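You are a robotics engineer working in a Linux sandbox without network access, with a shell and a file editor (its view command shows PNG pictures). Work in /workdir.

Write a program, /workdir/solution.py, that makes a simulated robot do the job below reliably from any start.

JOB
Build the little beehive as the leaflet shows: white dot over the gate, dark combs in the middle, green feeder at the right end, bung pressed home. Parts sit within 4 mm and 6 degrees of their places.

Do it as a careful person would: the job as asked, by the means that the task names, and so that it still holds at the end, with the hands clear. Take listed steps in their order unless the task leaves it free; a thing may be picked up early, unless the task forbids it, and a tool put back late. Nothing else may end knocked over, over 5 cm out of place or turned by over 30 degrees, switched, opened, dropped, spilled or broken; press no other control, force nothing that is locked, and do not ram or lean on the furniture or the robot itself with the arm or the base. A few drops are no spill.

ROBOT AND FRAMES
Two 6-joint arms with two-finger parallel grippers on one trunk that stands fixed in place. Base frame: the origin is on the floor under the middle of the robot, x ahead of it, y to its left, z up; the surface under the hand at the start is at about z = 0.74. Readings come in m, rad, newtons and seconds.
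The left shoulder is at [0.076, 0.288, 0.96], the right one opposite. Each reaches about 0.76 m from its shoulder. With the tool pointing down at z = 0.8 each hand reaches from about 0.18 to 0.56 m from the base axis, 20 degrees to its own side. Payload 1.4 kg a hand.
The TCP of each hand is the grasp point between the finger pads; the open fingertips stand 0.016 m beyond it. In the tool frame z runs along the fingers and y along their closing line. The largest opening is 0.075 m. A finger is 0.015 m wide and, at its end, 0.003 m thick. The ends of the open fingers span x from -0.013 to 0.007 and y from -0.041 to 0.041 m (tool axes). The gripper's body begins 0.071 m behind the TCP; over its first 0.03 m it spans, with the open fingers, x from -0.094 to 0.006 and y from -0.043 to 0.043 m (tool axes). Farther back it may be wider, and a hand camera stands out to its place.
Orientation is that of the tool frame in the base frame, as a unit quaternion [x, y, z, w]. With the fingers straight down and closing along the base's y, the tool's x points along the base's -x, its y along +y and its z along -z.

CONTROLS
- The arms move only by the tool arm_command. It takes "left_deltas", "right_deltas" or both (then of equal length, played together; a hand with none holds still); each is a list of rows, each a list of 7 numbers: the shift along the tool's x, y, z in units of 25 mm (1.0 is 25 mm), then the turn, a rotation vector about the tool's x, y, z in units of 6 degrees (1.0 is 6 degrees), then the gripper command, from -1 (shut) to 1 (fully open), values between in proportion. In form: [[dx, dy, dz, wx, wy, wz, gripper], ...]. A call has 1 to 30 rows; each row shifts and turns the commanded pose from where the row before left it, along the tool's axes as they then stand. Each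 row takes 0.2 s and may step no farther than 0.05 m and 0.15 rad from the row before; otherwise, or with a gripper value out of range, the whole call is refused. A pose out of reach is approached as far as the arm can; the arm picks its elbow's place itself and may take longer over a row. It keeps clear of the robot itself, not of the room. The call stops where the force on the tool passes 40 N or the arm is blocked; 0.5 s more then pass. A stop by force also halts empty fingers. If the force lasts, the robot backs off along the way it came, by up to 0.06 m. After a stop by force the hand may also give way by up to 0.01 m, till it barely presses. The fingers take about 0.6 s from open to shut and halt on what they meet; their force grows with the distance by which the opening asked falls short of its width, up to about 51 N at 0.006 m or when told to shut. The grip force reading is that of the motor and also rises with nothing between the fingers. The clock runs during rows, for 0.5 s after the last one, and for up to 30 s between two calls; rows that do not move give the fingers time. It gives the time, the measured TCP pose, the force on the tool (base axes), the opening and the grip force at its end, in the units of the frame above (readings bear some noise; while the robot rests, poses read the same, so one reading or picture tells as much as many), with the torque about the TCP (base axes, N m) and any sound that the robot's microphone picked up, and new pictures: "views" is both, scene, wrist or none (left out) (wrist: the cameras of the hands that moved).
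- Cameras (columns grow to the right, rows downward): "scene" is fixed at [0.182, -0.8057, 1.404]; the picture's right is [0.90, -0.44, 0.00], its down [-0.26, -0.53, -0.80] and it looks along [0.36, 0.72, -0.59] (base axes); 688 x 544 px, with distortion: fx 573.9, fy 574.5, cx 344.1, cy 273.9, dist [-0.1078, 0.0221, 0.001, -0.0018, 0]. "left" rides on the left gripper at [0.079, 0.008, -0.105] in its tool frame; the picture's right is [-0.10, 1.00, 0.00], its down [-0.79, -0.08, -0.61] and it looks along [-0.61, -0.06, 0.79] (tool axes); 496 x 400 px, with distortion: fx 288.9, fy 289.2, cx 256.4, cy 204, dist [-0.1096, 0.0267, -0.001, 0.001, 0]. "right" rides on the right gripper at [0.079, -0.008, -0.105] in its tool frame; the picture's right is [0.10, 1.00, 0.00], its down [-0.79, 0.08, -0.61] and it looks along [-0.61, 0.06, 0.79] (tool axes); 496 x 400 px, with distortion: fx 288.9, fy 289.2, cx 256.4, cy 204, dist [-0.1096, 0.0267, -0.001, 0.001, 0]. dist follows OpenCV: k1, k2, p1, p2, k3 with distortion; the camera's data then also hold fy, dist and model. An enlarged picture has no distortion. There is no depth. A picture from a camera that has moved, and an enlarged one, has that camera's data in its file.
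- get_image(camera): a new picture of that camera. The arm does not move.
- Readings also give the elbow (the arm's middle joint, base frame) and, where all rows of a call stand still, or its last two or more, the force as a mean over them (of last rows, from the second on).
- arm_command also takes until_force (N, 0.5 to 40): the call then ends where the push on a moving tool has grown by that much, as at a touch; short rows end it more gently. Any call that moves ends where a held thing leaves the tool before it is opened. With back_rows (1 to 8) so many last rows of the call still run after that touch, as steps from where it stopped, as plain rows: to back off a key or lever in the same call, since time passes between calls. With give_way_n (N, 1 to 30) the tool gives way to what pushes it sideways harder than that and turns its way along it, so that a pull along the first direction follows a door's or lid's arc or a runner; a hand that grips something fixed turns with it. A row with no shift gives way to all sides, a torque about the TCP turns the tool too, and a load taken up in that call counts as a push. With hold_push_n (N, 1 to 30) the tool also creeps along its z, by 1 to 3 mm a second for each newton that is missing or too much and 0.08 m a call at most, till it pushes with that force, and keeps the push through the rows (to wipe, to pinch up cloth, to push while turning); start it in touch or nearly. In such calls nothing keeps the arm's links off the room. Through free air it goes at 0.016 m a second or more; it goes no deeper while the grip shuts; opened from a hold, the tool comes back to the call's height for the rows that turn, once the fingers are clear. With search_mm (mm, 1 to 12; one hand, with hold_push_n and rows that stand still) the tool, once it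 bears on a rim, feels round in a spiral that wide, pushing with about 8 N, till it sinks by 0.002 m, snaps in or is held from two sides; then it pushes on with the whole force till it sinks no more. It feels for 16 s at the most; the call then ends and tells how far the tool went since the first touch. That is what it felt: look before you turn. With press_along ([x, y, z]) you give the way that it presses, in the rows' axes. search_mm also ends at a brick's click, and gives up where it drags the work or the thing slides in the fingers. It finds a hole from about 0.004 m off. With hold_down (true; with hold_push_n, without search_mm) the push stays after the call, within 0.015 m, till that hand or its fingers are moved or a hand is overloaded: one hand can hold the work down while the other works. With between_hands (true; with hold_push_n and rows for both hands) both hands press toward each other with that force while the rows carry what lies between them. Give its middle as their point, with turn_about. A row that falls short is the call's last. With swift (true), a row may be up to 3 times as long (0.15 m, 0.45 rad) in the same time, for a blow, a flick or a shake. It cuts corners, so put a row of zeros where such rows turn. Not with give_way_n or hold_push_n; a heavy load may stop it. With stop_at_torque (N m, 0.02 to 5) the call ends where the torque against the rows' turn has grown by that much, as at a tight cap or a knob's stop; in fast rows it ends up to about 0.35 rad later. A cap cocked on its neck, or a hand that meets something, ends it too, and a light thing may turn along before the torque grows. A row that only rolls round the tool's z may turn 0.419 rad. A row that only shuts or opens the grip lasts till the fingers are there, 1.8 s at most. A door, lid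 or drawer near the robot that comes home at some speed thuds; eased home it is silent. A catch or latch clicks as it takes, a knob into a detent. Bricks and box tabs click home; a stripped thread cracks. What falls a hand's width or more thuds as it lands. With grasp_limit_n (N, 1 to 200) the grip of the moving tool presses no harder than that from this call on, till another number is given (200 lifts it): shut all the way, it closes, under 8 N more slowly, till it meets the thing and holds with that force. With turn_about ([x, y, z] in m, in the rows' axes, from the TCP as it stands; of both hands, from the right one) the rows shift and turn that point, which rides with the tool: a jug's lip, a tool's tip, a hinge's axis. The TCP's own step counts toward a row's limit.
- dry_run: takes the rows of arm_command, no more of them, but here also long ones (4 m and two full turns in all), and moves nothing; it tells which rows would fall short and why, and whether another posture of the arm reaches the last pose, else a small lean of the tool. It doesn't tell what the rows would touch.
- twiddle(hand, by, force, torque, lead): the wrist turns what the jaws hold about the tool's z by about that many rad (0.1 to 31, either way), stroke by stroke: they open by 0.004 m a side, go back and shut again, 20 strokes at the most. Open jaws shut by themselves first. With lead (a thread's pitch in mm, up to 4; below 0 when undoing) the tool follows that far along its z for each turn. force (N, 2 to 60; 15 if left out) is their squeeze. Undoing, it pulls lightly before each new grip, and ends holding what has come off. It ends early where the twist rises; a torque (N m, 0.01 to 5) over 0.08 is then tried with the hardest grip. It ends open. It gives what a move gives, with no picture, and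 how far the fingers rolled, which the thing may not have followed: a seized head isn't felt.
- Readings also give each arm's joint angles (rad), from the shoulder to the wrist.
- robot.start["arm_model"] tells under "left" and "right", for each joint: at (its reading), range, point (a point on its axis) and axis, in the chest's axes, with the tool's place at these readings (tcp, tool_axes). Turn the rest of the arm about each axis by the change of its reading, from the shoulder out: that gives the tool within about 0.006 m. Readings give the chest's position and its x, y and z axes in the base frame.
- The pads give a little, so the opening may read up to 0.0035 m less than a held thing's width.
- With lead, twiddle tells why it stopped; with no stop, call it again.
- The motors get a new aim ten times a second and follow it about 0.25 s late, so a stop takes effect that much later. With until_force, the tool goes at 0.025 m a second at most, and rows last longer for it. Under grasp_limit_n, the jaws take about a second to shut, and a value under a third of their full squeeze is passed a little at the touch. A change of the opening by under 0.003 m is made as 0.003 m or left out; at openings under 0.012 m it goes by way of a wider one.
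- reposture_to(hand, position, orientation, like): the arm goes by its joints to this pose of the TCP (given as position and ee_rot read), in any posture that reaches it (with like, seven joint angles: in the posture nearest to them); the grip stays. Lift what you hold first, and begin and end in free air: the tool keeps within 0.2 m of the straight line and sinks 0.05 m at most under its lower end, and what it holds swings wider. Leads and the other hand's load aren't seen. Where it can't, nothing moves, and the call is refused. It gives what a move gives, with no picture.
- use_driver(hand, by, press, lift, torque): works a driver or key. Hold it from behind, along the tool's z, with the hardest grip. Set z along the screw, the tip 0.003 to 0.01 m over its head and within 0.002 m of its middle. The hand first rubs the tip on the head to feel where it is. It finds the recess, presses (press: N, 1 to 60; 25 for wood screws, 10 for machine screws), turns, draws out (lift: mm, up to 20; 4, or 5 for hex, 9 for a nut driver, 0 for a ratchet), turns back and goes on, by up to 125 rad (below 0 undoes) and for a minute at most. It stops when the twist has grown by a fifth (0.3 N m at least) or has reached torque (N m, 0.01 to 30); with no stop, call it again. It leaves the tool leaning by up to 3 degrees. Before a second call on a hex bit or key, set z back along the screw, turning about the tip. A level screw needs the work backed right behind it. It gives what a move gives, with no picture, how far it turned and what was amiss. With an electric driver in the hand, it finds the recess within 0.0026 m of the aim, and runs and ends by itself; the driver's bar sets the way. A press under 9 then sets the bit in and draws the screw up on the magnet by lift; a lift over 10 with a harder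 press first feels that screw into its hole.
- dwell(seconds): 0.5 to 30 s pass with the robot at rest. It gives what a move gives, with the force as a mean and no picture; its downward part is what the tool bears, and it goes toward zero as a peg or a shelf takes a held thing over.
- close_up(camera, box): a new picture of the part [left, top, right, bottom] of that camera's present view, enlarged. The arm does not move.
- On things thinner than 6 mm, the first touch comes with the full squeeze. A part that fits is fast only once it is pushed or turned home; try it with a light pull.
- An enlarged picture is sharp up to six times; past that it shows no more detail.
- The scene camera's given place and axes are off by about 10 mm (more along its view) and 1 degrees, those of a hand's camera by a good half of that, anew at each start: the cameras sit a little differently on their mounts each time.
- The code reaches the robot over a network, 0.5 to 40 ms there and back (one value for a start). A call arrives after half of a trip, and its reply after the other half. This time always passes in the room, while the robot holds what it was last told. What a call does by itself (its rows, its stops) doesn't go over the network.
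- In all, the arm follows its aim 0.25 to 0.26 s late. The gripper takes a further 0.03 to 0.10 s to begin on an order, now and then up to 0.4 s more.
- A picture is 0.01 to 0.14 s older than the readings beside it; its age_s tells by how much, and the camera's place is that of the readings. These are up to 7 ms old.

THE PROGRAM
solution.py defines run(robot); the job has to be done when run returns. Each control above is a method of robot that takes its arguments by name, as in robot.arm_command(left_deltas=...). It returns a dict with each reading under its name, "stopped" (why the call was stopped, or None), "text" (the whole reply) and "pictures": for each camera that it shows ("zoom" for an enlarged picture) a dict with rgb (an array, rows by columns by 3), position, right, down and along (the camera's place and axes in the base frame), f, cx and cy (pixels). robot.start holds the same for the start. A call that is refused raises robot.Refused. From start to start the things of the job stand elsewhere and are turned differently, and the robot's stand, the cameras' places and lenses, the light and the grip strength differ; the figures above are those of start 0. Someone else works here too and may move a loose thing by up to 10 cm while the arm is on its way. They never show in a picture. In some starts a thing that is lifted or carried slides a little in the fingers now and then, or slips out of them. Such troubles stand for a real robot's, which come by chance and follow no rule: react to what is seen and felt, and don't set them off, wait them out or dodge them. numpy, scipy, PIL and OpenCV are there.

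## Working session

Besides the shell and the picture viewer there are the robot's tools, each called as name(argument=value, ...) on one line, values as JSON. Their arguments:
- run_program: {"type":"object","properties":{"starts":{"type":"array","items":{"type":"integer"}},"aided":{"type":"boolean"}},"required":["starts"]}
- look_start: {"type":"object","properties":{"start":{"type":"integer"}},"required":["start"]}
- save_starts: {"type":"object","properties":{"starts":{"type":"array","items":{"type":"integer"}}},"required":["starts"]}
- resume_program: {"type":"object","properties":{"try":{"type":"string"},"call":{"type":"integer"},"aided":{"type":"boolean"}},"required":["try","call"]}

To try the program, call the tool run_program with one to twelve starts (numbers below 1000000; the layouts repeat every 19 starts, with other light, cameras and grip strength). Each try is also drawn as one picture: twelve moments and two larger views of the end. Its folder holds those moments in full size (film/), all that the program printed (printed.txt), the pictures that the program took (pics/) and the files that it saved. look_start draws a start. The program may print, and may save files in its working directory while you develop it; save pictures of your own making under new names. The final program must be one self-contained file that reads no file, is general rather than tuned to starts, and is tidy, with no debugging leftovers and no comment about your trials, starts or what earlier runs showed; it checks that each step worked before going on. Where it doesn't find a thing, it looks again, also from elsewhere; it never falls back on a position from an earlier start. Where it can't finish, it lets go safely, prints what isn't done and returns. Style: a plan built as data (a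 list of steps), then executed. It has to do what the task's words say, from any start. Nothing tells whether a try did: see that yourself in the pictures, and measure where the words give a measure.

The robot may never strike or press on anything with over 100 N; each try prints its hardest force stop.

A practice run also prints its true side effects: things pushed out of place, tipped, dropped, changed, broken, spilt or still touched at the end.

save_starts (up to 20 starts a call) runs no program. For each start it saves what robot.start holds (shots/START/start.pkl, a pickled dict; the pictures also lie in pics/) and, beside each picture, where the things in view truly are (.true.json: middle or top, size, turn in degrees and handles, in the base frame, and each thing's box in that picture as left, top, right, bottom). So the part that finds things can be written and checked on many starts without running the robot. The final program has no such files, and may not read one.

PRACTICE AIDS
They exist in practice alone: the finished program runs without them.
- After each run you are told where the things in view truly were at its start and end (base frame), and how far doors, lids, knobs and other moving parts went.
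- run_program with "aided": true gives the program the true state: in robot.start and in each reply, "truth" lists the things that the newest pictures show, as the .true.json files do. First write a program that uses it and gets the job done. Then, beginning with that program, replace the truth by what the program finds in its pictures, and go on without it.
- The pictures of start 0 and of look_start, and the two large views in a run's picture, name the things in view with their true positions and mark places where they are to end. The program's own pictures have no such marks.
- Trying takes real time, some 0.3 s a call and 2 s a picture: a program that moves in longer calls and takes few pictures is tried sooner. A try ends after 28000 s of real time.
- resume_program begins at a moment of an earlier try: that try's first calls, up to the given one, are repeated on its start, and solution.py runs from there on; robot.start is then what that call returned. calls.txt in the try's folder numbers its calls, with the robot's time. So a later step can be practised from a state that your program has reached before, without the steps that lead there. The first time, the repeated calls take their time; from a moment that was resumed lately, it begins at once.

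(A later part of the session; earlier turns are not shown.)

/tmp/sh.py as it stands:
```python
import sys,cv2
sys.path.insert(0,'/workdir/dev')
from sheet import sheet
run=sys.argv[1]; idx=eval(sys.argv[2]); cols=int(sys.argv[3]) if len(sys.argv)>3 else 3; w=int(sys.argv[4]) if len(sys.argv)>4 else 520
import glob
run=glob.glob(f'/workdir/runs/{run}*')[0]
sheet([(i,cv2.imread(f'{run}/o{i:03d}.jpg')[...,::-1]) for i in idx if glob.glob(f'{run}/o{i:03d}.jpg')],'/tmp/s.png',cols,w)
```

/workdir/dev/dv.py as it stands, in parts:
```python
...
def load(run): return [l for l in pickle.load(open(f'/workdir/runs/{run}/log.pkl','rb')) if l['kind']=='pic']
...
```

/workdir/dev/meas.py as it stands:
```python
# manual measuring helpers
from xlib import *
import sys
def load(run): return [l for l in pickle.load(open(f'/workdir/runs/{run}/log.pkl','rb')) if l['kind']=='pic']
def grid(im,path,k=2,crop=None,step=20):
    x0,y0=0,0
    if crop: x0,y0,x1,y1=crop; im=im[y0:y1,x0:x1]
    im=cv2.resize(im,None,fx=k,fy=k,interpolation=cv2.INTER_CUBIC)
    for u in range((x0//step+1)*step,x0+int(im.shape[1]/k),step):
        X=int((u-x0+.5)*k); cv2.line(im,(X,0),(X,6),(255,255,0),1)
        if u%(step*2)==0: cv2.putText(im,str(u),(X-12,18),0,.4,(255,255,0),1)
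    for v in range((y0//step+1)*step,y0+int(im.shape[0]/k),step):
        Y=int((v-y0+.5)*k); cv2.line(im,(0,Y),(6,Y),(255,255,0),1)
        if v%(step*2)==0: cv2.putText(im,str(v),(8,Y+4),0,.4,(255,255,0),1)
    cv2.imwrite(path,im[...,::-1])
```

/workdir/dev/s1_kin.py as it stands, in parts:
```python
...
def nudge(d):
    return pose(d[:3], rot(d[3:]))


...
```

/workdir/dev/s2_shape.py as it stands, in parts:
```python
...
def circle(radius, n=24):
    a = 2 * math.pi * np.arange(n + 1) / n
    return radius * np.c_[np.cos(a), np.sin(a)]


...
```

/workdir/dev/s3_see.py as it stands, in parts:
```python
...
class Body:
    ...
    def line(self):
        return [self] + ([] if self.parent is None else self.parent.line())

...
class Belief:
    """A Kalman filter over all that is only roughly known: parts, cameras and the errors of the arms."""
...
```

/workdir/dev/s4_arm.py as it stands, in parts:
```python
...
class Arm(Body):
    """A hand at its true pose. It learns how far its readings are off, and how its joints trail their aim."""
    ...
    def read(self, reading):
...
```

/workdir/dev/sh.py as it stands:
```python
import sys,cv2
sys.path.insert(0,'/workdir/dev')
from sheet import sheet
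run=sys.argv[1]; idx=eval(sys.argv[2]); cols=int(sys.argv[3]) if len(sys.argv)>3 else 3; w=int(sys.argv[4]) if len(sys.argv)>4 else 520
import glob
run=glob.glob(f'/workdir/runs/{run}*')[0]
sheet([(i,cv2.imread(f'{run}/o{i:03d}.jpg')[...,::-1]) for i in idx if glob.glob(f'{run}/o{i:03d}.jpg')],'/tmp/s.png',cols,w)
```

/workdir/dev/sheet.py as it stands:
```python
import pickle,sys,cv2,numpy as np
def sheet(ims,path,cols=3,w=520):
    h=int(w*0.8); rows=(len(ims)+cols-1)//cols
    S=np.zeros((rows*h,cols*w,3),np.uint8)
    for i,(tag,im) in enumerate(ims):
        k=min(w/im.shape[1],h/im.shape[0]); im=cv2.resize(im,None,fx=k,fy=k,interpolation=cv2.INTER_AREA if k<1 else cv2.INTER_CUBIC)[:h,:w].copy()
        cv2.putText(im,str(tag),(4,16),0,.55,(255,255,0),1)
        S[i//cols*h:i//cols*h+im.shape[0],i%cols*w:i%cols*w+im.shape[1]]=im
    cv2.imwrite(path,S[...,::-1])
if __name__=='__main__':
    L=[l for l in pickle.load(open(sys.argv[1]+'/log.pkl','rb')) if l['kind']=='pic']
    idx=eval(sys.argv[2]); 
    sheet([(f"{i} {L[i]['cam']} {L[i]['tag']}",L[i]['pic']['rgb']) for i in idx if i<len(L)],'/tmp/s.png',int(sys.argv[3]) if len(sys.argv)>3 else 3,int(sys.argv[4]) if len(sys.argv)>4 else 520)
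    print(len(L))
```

View /workdir/runs/011_start2/film.png

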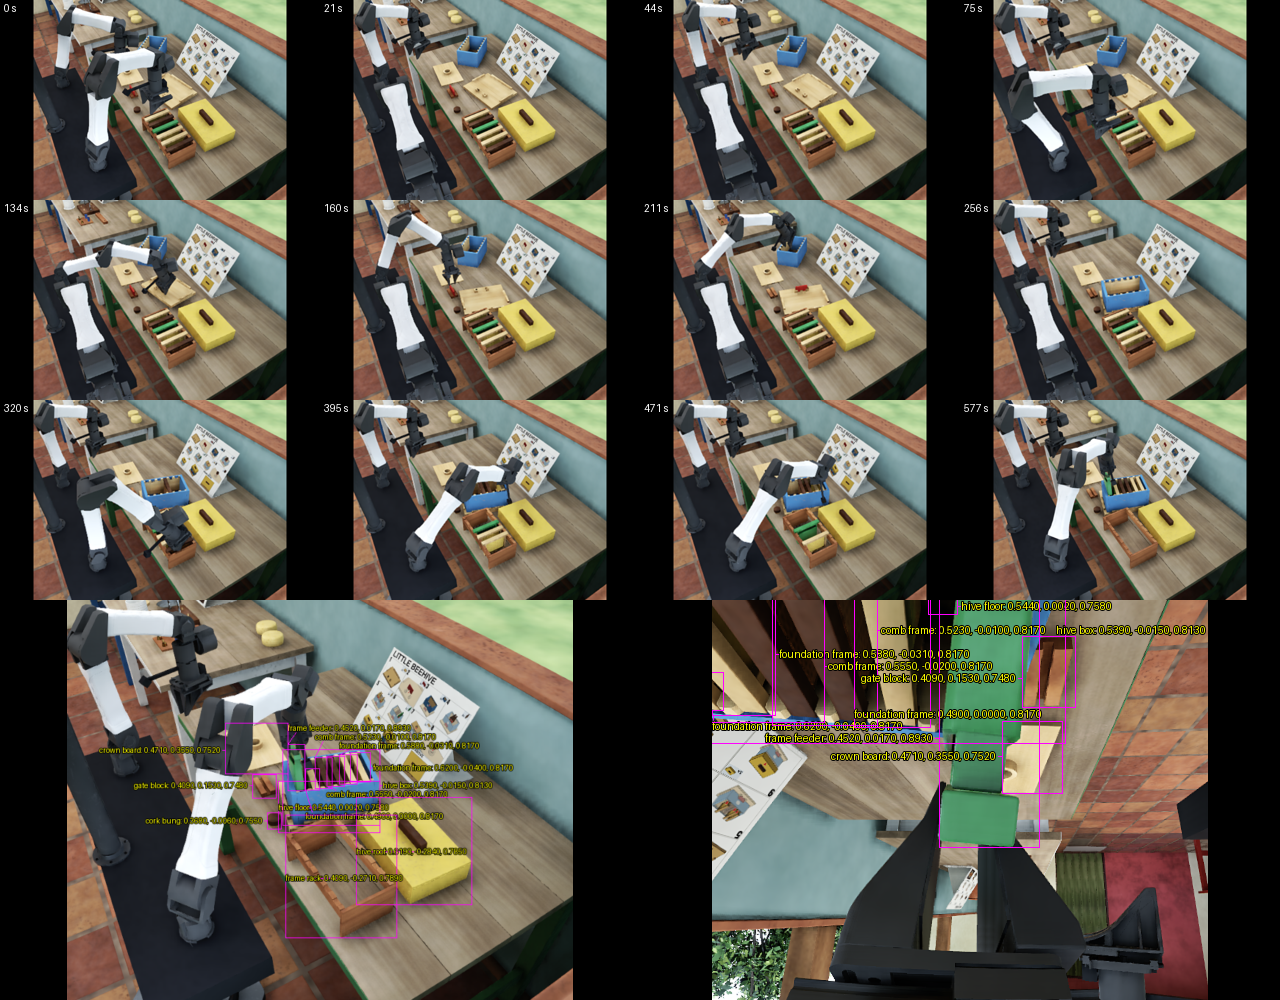

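```bash
cd /workdir/dev; python3 sh.py 011_start2 "[130,131,132,133,134,135,136,137]" 4 480; tail -n 42 ../runs/011_start11/log.txt | cut -c1-220
```

```text
[257 481s 533]   o97 rac:0.9/39 gat:1.0/45 flo:1.0/116 gat:0.7/33 box:0.9/448 fou:0.5/38 fou:0.8/59 com:0.4/57 com:0.6/54 cro:0.9/13 roo:0.9/60 lea:1.0/113 
[258 483s 536] mouth [-0.5 -0.4 20.6  0.2 -0.   0.2] [0.9 0.5 0.4 0.2 0.6 0.3]
[260 483s 539]   o99 rac:0.9/39 gat:1.0/45 flo:1.0/116 gat:0.7/33 box:0.9/448 fou:0.6/38 fou:0.8/59 com:0.5/58 com:0.6/54 cro:0.9/13 roo:0.8/60 lea:1.0/114 
[260 483s 539] mouth [-1.  -0.  20.8  0.2 -0.   0.3] [1.1 0.4 0.3 0.2 0.7 0.3]
[261 485s 548] down [-0.7  1.9  9.2  0.3  0.3 -0. ]
[262 487s 551] pressed (0, 0) [-0.   0.4 -0.8 -0.1  0.2 -0.3]
[264 487s 555]   o101 rac:0.9/39 gat:1.0/45 flo:1.0/116 gat:0.7/33 box:0.9/407 fou:0.7/33 fou:0.8/41 com:0.4/49 com:0.6/48 cro:0.9/13 roo:0.9/60 lea:1.0/104 
[264 487s 555] seated? [-0.4 -0.9 -0.9 -0.2  0.  -0.2]
[269 492s 561]   o103 rac:0.9/39 gat:1.0/45 flo:1.0/116 gat:0.7/33 box:0.9/482 fou:0.6/79 fou:0.9/58 com:0.3/67 com:0.6/60 cro:1.0/13 roo:0.9/60 lea:0.9/125 righ[ 1.8  2.   0.2 -0.2 -0.1  0. ] BAD comb
[269 492s 562]   o105 rac:0.9/39 gat:1.0/45 flo:1.0/116 gat:0.7/33 box:0.9/480 fou:0.6/72 fou:0.9/53 com:0.6/60 cro:1.0/13 roo:0.9/60 lea:0.9/125 righ[ 1.8  2.   0.2 -0.2 -0.1  0. ] 
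[269 492s 562] left [-0.2 -1.1 -0.6 -0.1  0.1 -0.3]
[269 492s 562] STEP foundation True [([0.544, 0.086, 0.817], -92.0, 0, [0.769, 0.866]), ([0.542, 0.053, 0.817], -92.0, 0, [0.769, 0.866]), ([0.374, -0.363, 0.797], -92.0, 0, [0.749, 0.846])]
[269 492s 562] ROUTE foundation (374,-363,749,-92) r35[0 0]>(541,-49,770,-92) 0.5
[273 504s 571]   o107 rac:0.8/386 box:0.6/31 fou:0.9/201 fee:0.6/86 roo:0.9/108 lea:0.9/31 
[276 508s 573] at grasp [-0.4  0.5  0.3  0.1 -0.  -0.2]
[277 510s 574] gap 0.0171
[280 513s 579]   o109 rac:0.8/302 gat:1.0/19 flo:0.9/31 box:0.7/43 fou:1.0/267 fee:0.6/109 roo:0.9/123 lea:0.9/50 
[284 524s 592]   o111 rac:0.9/35 gat:1.0/41 flo:1.0/108 gat:0.7/31 box:0.9/294 fou:0.6/59 fou:0.8/49 com:0.2/39 com:0.4/26 fou:0.8/190 roo:0.9/100 lea:0.9/136 BAD comb
[284 524s 592]   o113 rac:0.9/35 gat:1.0/41 flo:1.0/108 gat:0.7/31 box:0.9/295 fou:0.6/58 fou:0.8/49 com:0.4/26 fou:0.8/191 roo:0.9/100 lea:0.9/136 
[291 532s 602]   o115 rac:0.9/40 gat:1.0/45 flo:1.0/113 gat:0.7/34 box:0.9/275 fou:0.5/42 fou:0.8/60 com:0.3/49 com:0.3/18 fou:0.2/161 roo:1.0/82 lea:0.9/111 righ[-3.1 -2.1 -1.   0.3 -0.5  0.1] BAD comb comb foundation
[291 532s 602]   o117 rac:0.9/40 gat:1.0/45 flo:1.0/113 gat:0.7/34 box:0.9/273 fou:0.5/42 fou:0.7/63 roo:1.0/82 lea:0.9/111 righ[-3.1 -2.1 -1.   0.3 -0.5  0.2] 
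[291 532s 603]   o119 rac:0.9/40 gat:1.0/45 flo:1.0/114 gat:0.7/34 box:0.9/262 fou:0.5/42 fou:0.8/58 fou:0.4/153 roo:1.0/82 lea:0.9/118 foun[ -8.3 -36.2  -1.8 -16.8   8.5  -0.9] 
[299 542s 618] mouth [-5.3 22.1 34.   4.   1.5 -1.2] [1.3 1.3 1.2 0.4 0.4 0.3]
[301 542s 620]   o121 rac:0.9/40 gat:1.0/45 flo:1.0/115 gat:0.8/34 box:0.3/291 fou:0.4/23 fou:0.6/34 com:0.3/48 com:0.2/28 fou:0.1/129 cro:1.0/11 roo:0.8/67 lea:0.6/125 BAD box comb comb foundation
[301 542s 621]   o123 rac:0.9/40 gat:1.0/45 flo:1.0/114 gat:0.8/34 fou:0.4/21 fou:0.6/32 cro:1.0/11 roo:0.8/67 lea:0.6/126 
[301 542s 621]   o125 rac:0.9/40 gat:1.0/45 flo:0.9/89 gat:0.8/34 box:0.6/259 fou:0.7/13 fou:0.4/25 fou:0.2/135 cro:1.0/11 roo:0.7/72 lea:0.6/130 righ[-1.2  1.6  0.3  0.1  0.   0.1] box[-5.3  0.7 -4.6 -0.2  0.1 -0.4] fou
[301 542s 621]   o127 rac:0.9/40 gat:1.0/45 flo:0.9/89 gat:0.8/34 box:0.7/252 fou:0.7/14 fou:0.4/25 cro:1.0/11 roo:0.7/72 lea:0.6/130 righ[-1.3  1.5  0.3  0.1  0.   0.1] box[-5.2  0.7 -4.5 -0.2  0.1 -0.4] 
[301 542s 621] Traceback (most recent call last):
  File "solution.py", line 10, in run
    c.advance(step)
    ~~~~~~~~~^^^^^^
  File "/workdir/dev/s7_cell.py", line 314, in advance
    return self.seat(part, step, support, min(places, key=lambda place: gap(support.T @ place, move[1])[1]))
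           ~~~~~~~~~^^^^^^^^^^^^^^^^^^^^^^^^^^^^^^^^^^^^^^^^^^^^^^^^^^^^^^^^^^^^^^^^^^^^^^^^^^^^^^^^^^^^^^^^
  File "/workdir/dev/s7_cell.py", line 257, in seat
    self.look(arm, part, support)
    ~~~~~~~~~^^^^^^^^^^^^^^^^^^^^
  File "/workdir/dev/s7_cell.py", line 122, in look
    raise Mishap(f"the {lost[0].name} is not where it was")
s4_arm.Mishap: the foundation is not where it was

[301 542s 621] robot calls took 543
```

View /tmp/s.png

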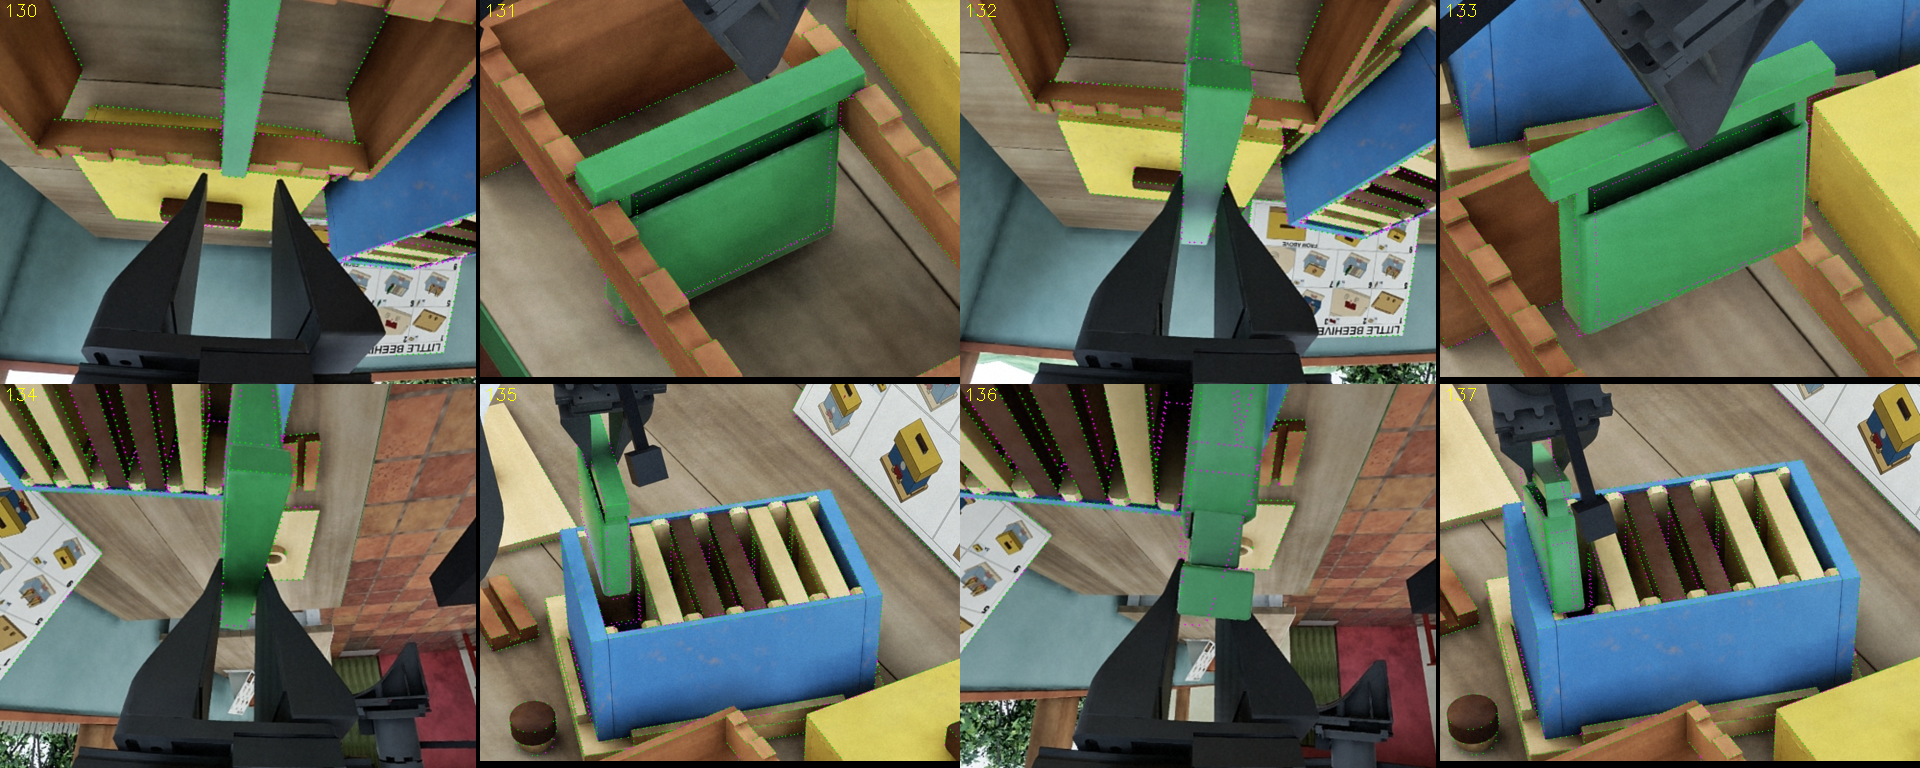

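```bash
cd /workdir/dev; cat > tr.py <<'E'
import pickle,sys,glob,numpy as np
from s4_arm import *
np.set_printoptions(precision=1,suppress=True,linewidth=200)
run=glob.glob(f'/workdir/runs/{sys.argv[1]}*')[0]; a,b=int(sys.argv[2]),int(sys.argv[3]); name=sys.argv[4]; hand=sys.argv[5]
st,log=pickle.load(open(run+'/log.pkl','rb'))
for i in range(a-1,b):
    n,k,r=log[i]; T=r.get('truth') or []
    p=np.array(r[hand+'_position'])*1000 if hand+'_position' in r else None
    c=[t for t in T if name in t['name']]
    if p is not None: last=p
    c=sorted(c,key=lambda t:np.linalg.norm(np.array(t['centre'])*1000-last))[:1]
    print(i+1,n[:5],len(k.get(hand+'_deltas',[])),p,np.array(r.get(hand+'_wrist_force',0)),r.get(hand+'_finger_gap'),[(np.array(t['centre'])*1000,t['yaw'],t['tilt']) for t in c])
E
python3 tr.py 011_start11 281 292 foundation right; python3 tr.py 011_start2 335 346 feeder right
```

```text
281 arm_c 30 [ 536.7 -155.  1019.3] [-5.7 -2.9 -3.5] 0.0171 [(array([ 539., -158.,  961.]), -94.0, 1)]
282 arm_c 13 [ 537.7  -40.6 1000.4] [1.2 0.4 1.5] 0.0169 [(array([541., -46., 940.]), -92.0, 2)]
283 get_i 0 None 0 None [(array([541., -46., 940.]), -92.0, 2)]
284 close 0 None 0 None [(array([541., -46., 940.]), -92.0, 2)]
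285 arm_c 3 [534.1 -44.7 990.2] [-5.1 -4.3 -2.3] 0.0169 [(array([536., -51., 930.]), -92.0, 0)]
286 arm_c 3 [536.7 -43.2 992.6] [-4.7 -3.3 -3.1] 0.0169 [(array([539., -50., 933.]), -92.0, 0)]
287 arm_c 3 [542.2 -40.4 997.4] [-3.8 -2.4 -1.5] 0.0169 [(array([545., -46., 937.]), -92.0, 2)]
288 arm_c 3 [538.3 -41.9 994.5] [-1.5 -0.7 -0.3] 0.0169 [(array([541., -48., 934.]), -92.0, 1)]
289 arm_c 10 [557.4 -42.4 938.3] [ 1.5 -1.9  8.7] 0.0169 [(array([548., -50., 883.]), -91.0, 18)]
290 get_i 0 None 0 None [(array([548., -50., 883.]), -91.0, 18)]
291 close 0 None 0 None [(array([548., -50., 883.]), -91.0, 18)]
292 arm_c 3 [545.1 -26.3 945.8] [5.4 1.5 4.2] 0.0169 [(array([538., -40., 888.]), -89.0, 17)]
335 arm_c 30 [ 437.8  -22.3 1021.4] [-5.8 -4.5 -4.3] 0.017 [(array([438., -21., 968.]), -24.0, 1)]
336 arm_c 7 [454.3   8.2 995.3] [-7.6 -4.1 -4. ] 0.017 [(array([452.,  12., 942.]), -17.0, 1)]
337 get_i 0 None 0 None [(array([452.,  12., 942.]), -17.0, 1)]
338 close 0 None 0 None [(array([453.,  12., 942.]), -17.0, 1)]
339 arm_c 3 [458.7   5.7 978.9] [1.8 1.6 0.4] 0.017 [(array([456.,   9., 925.]), -17.0, 2)]
340 arm_c 3 [459.6   9.6 983.6] [ 0.1  0.6 -2.1] 0.017 [(array([459.,  11., 929.]), -17.0, 1)]
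341 arm_c 3 [462.7   8.3 994. ] [5.  4.1 1.7] 0.017 [(array([462.,  12., 939.]), -17.0, 1)]
342 arm_c 3 [460.7   9.  991.7] [-0.5 -0.9 -1.7] 0.017 [(array([461.,  11., 937.]), -17.0, 1)]
343 arm_c 3 [458.    7.1 989.1] [6.8 3.2 1.3] 0.017 [(array([457.,   8., 934.]), -17.0, 1)]
344 arm_c 10 [459.6  30.2 939.2] [-0.1  4.9  7.4] 0.0174 [(array([452.,  17., 893.]), -17.0, 24)]
345 get_i 0 None 0 None [(array([452.,  17., 893.]), -17.0, 24)]
346 close 0 None 0 None [(array([452.,  17., 893.]), -17.0, 24)]
```

```bash
cd /workdir/dev; python3 sh.py 011_start2 "[133,49,113,132]" 2 900; cat modfit.py | head -60
```

```text
from s3_see import *
import models0 as M, pickle, sys
from meas import load
from sheet import sheet
NAMES=dict(floor='hive floor',box='hive box',crown='crown board',roof='hive roof',bung='cork bung',gateblock='gate block',rack='frame rack')
def campose(p):
    R=np.c_[p['right'],p['down'],p['along']]; u,_,v=np.linalg.svd(R); return pose(p['position'],u@v)
def overlay(v,E,k=2,sig=1.5):
    im=cv2.resize(v.rgb,None,fx=k,fy=k,interpolation=cv2.INTER_CUBIC)
    for e in E:
        uv=v.project(apply(e.body.T,e.points))[0]
        w=e.pull(sig)[1] if hasattr(e,'score') else np.ones(e.count)
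        for (u,vv),ww in zip(uv,w): cv2.circle(im,(int(((u+.5)*k-.5)*8),int(((vv+.5)*k-.5)*8)),13,(0,200,0) if ww>.5 else (255,0,255),-1,cv2.LINE_AA,3)
    return im
def nudge(T,d,about):
    return pose(about+rot(d[3:])@(T[:3,3]-about)+d[:3],rot(d[3:])@T[:3,:3])
def coarse(v,body,span):
    e=Edges(v,body,[body]); e.match(span,8)
    g=np.arange(-span,span+1,2.); D=np.stack(np.meshgrid(g,g),-1).reshape(-1,2)
    sc=[(e.score*np.exp(-.5*((e.place-(e.normal@d)[:,None])/4)**2)).max(1).sum() for d in D]
    d=D[np.argmax(sc)]/v.f
    C=v.camera.T; v.camera.T=pose(C[:3,3],C[:3,:3]@rot([d[1],-d[0],0]))
def fit(name,groups,P,free,sched,order=None):
    fn=getattr(M,name)
    for span,sigs,usep in sched:
        body=Body(name,Shape(fn(P)),np.eye(4)); fr=free if usep else []
        dV=np.array([(np.vstack([v for v,_ in fn({**P,k:P[k]+.01})])/1000-body.shape.verts)*100 for k in fr])
        EE=[]
        for gi,G in enumerate(groups):
            for v in G:
                e=Edges(v,body,[body],most=900)
                if e.count<5: continue
                e.match(span); e.gi=gi; e.p0=e.points.copy()
                ed=body.shape.edges[body.shape.edge[e.index]]; t=body.shape.part[e.index][None,:,None]
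                e.dP=dV[:,ed[:,0]]*(1-t)+dV[:,ed[:,1]]*t if len(fr) else np.zeros((0,e.count,3)); EE.append(e)
        n=6*len(groups)+len(fr); dp=np.zeros(len(fr))
        for sig in sigs:
            H=np.diag([1/.02**2]*3*0+sum([[1/.01**2]*3+[1/.05**2]*3 for _ in groups],[])+[1/1.5**2]*len(fr)); b=np.zeros(n)
            for e in EE:
                r,w=e.pull(sig); g,Pw=e.gradient(); J=np.zeros((e.count,n))
                J[:,6*e.gi:6*e.gi+6]=-np.c_[g,np.cross(Pw-body.shape.centre,g)]
                J[:,6*len(groups):]=np.einsum('kni,ni->nk',e.dP,g)
                w=w/sig**2; H+=J.T@(J*w[:,None]); b+=J.T@(w*r)
            d=np.linalg.solve(H,b); dp+=d[6*len(groups):]
            for gi,G in enumerate(groups): G[0].camera.T=nudge(G[0].camera.T,d[6*gi:6*gi+6],body.shape.centre)
            for e in EE: e.points=e.p0+np.einsum('k,kni->ni',dp,e.dP)
        for k,x in zip(fr,dp): P[k]+=x
    return EE
def groups_for(name,spec):
    G=[]
    for run,idxs in spec:
        L=load(run)
        for idx in idxs:
            l=L[idx[0]]; t=[t for t in l['truth'] if t['name']==NAMES[name]][0]
            T=flat(*t['centre'][:2],.74,math.radians(t['yaw']))
            cam=Body('cam',None,inv(T)@campose(l['pic'])); cam.read=campose(l['pic']); cam.Tpart=T; cam.l=l
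            G.append([View(L[i]['pic'],cam) for i in idx])
            for v,i in zip(G[-1],idx): v.tag=f'{run[:3]}:{i}'
    return G
def show(EE,idx=None,cols=3,w=620):
```

View /tmp/s.png

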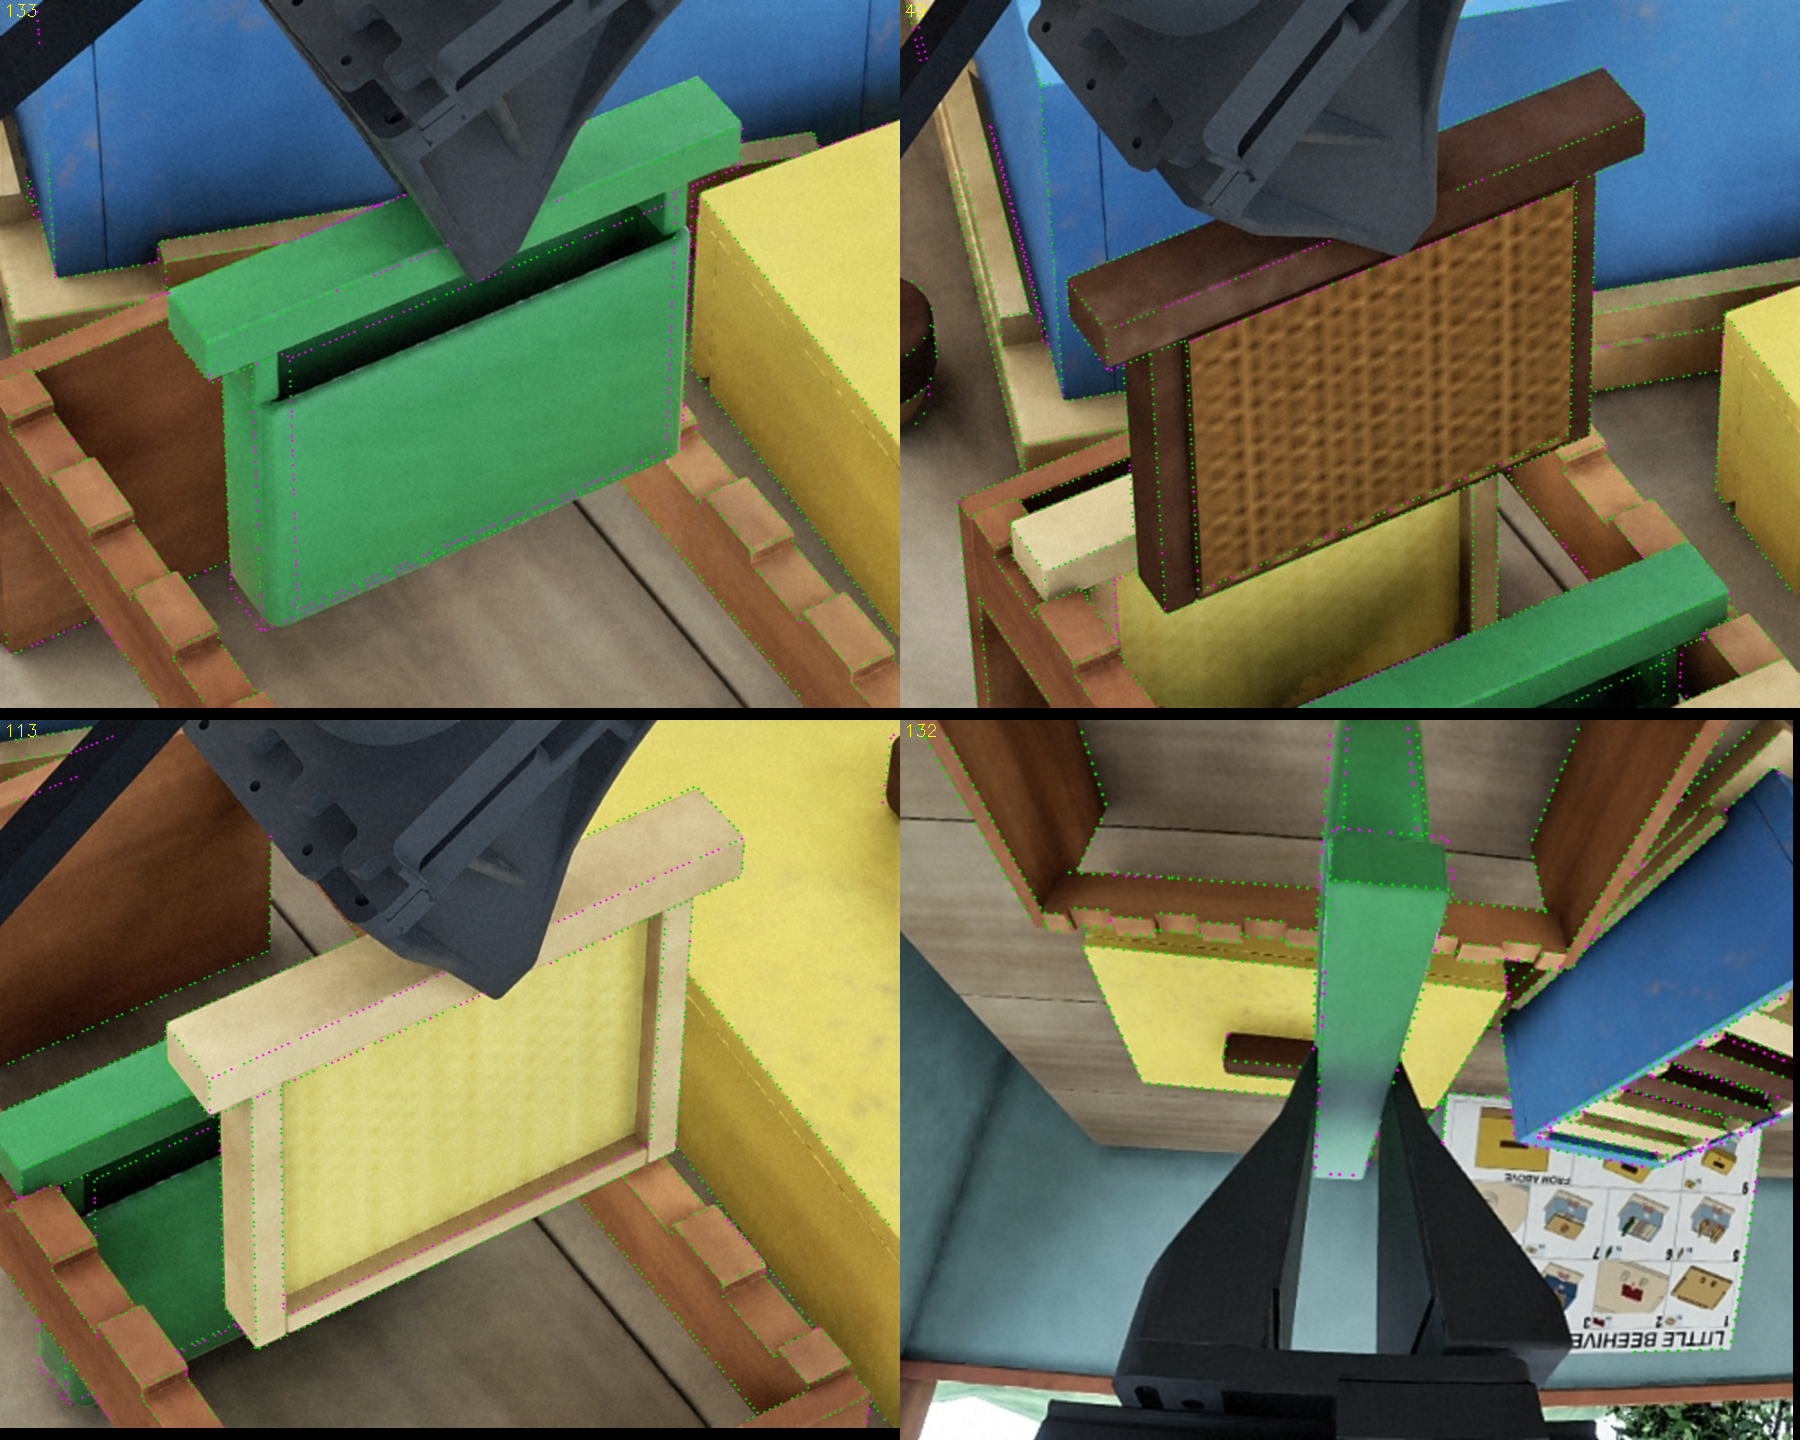

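```bash
cd /workdir/dev; cat > t23.py <<'E'
import pickle,sys,glob,numpy as np
from s4_arm import *
import cv2
np.set_printoptions(precision=1,suppress=True,linewidth=200)
def series(run,hand):
    st,log=pickle.load(open(f'/workdir/runs/{run}/log.pkl','rb'))
    a=Arm(hand,type('R',(),{'start':st}),Belief(),None); T=fk(hand,a.aim); out=[]
    for i,(n,k,r) in enumerate(log):
        if n!='arm_command': continue
        q0=a.q.copy(); a.read(r)
        if hand+'_deltas' not in k: continue
        aims=[ik(hand,T)[0]]
        for row in k[hand+'_deltas']:
            T=T@nudge(np.r_[np.array(row[:3])*.025,np.array(row[3:6])*math.radians(6)]); aims.append(ik(hand,T)[0])
        out.append((i+1,np.array(aims),q0,a.q.copy(),a.gap))
    return out
if __name__=='__main__':
  im=np.full((6*260,1800,3),255,np.uint8)
  for c,(run,hand) in enumerate([('011_start2','right'),('011_start11','right'),('011_start2','left')]):
    S=series(run,hand)
    for j in range(6):
        cv2.line(im,(c*600,j*260+130),(c*600+590,j*260+130),(200,200,200)); cv2.line(im,(c*600+300,j*260),(c*600+300,j*260+250),(200,200,200))
        for i,aims,q0,q1,g in S:
            d=q1[j]-q0[j]; e=aims[-1,j]-q1[j]; da=np.diff(aims[:,j]); 
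            if len(aims)>5:
                last=aims[-1,j]-aims[max(0,len(aims)-6),j]; x=np.sign(last)*(230+min(60,abs(last)*600)) if abs(last)>.004 else None
            else: x=np.clip(d*1e4,-220,220)
            if x is None: continue
            col=(0,0,255) if g<.0195 and g>.016 else (255,0,0) if g>.021 else (0,160,0)
            cv2.circle(im,(int(c*600+300+x),int(j*260+130-e*3000)),2,col,-1)
  cv2.imwrite('/tmp/s.png',im)
E
python3 t23.py
```

```text
(no output)
```

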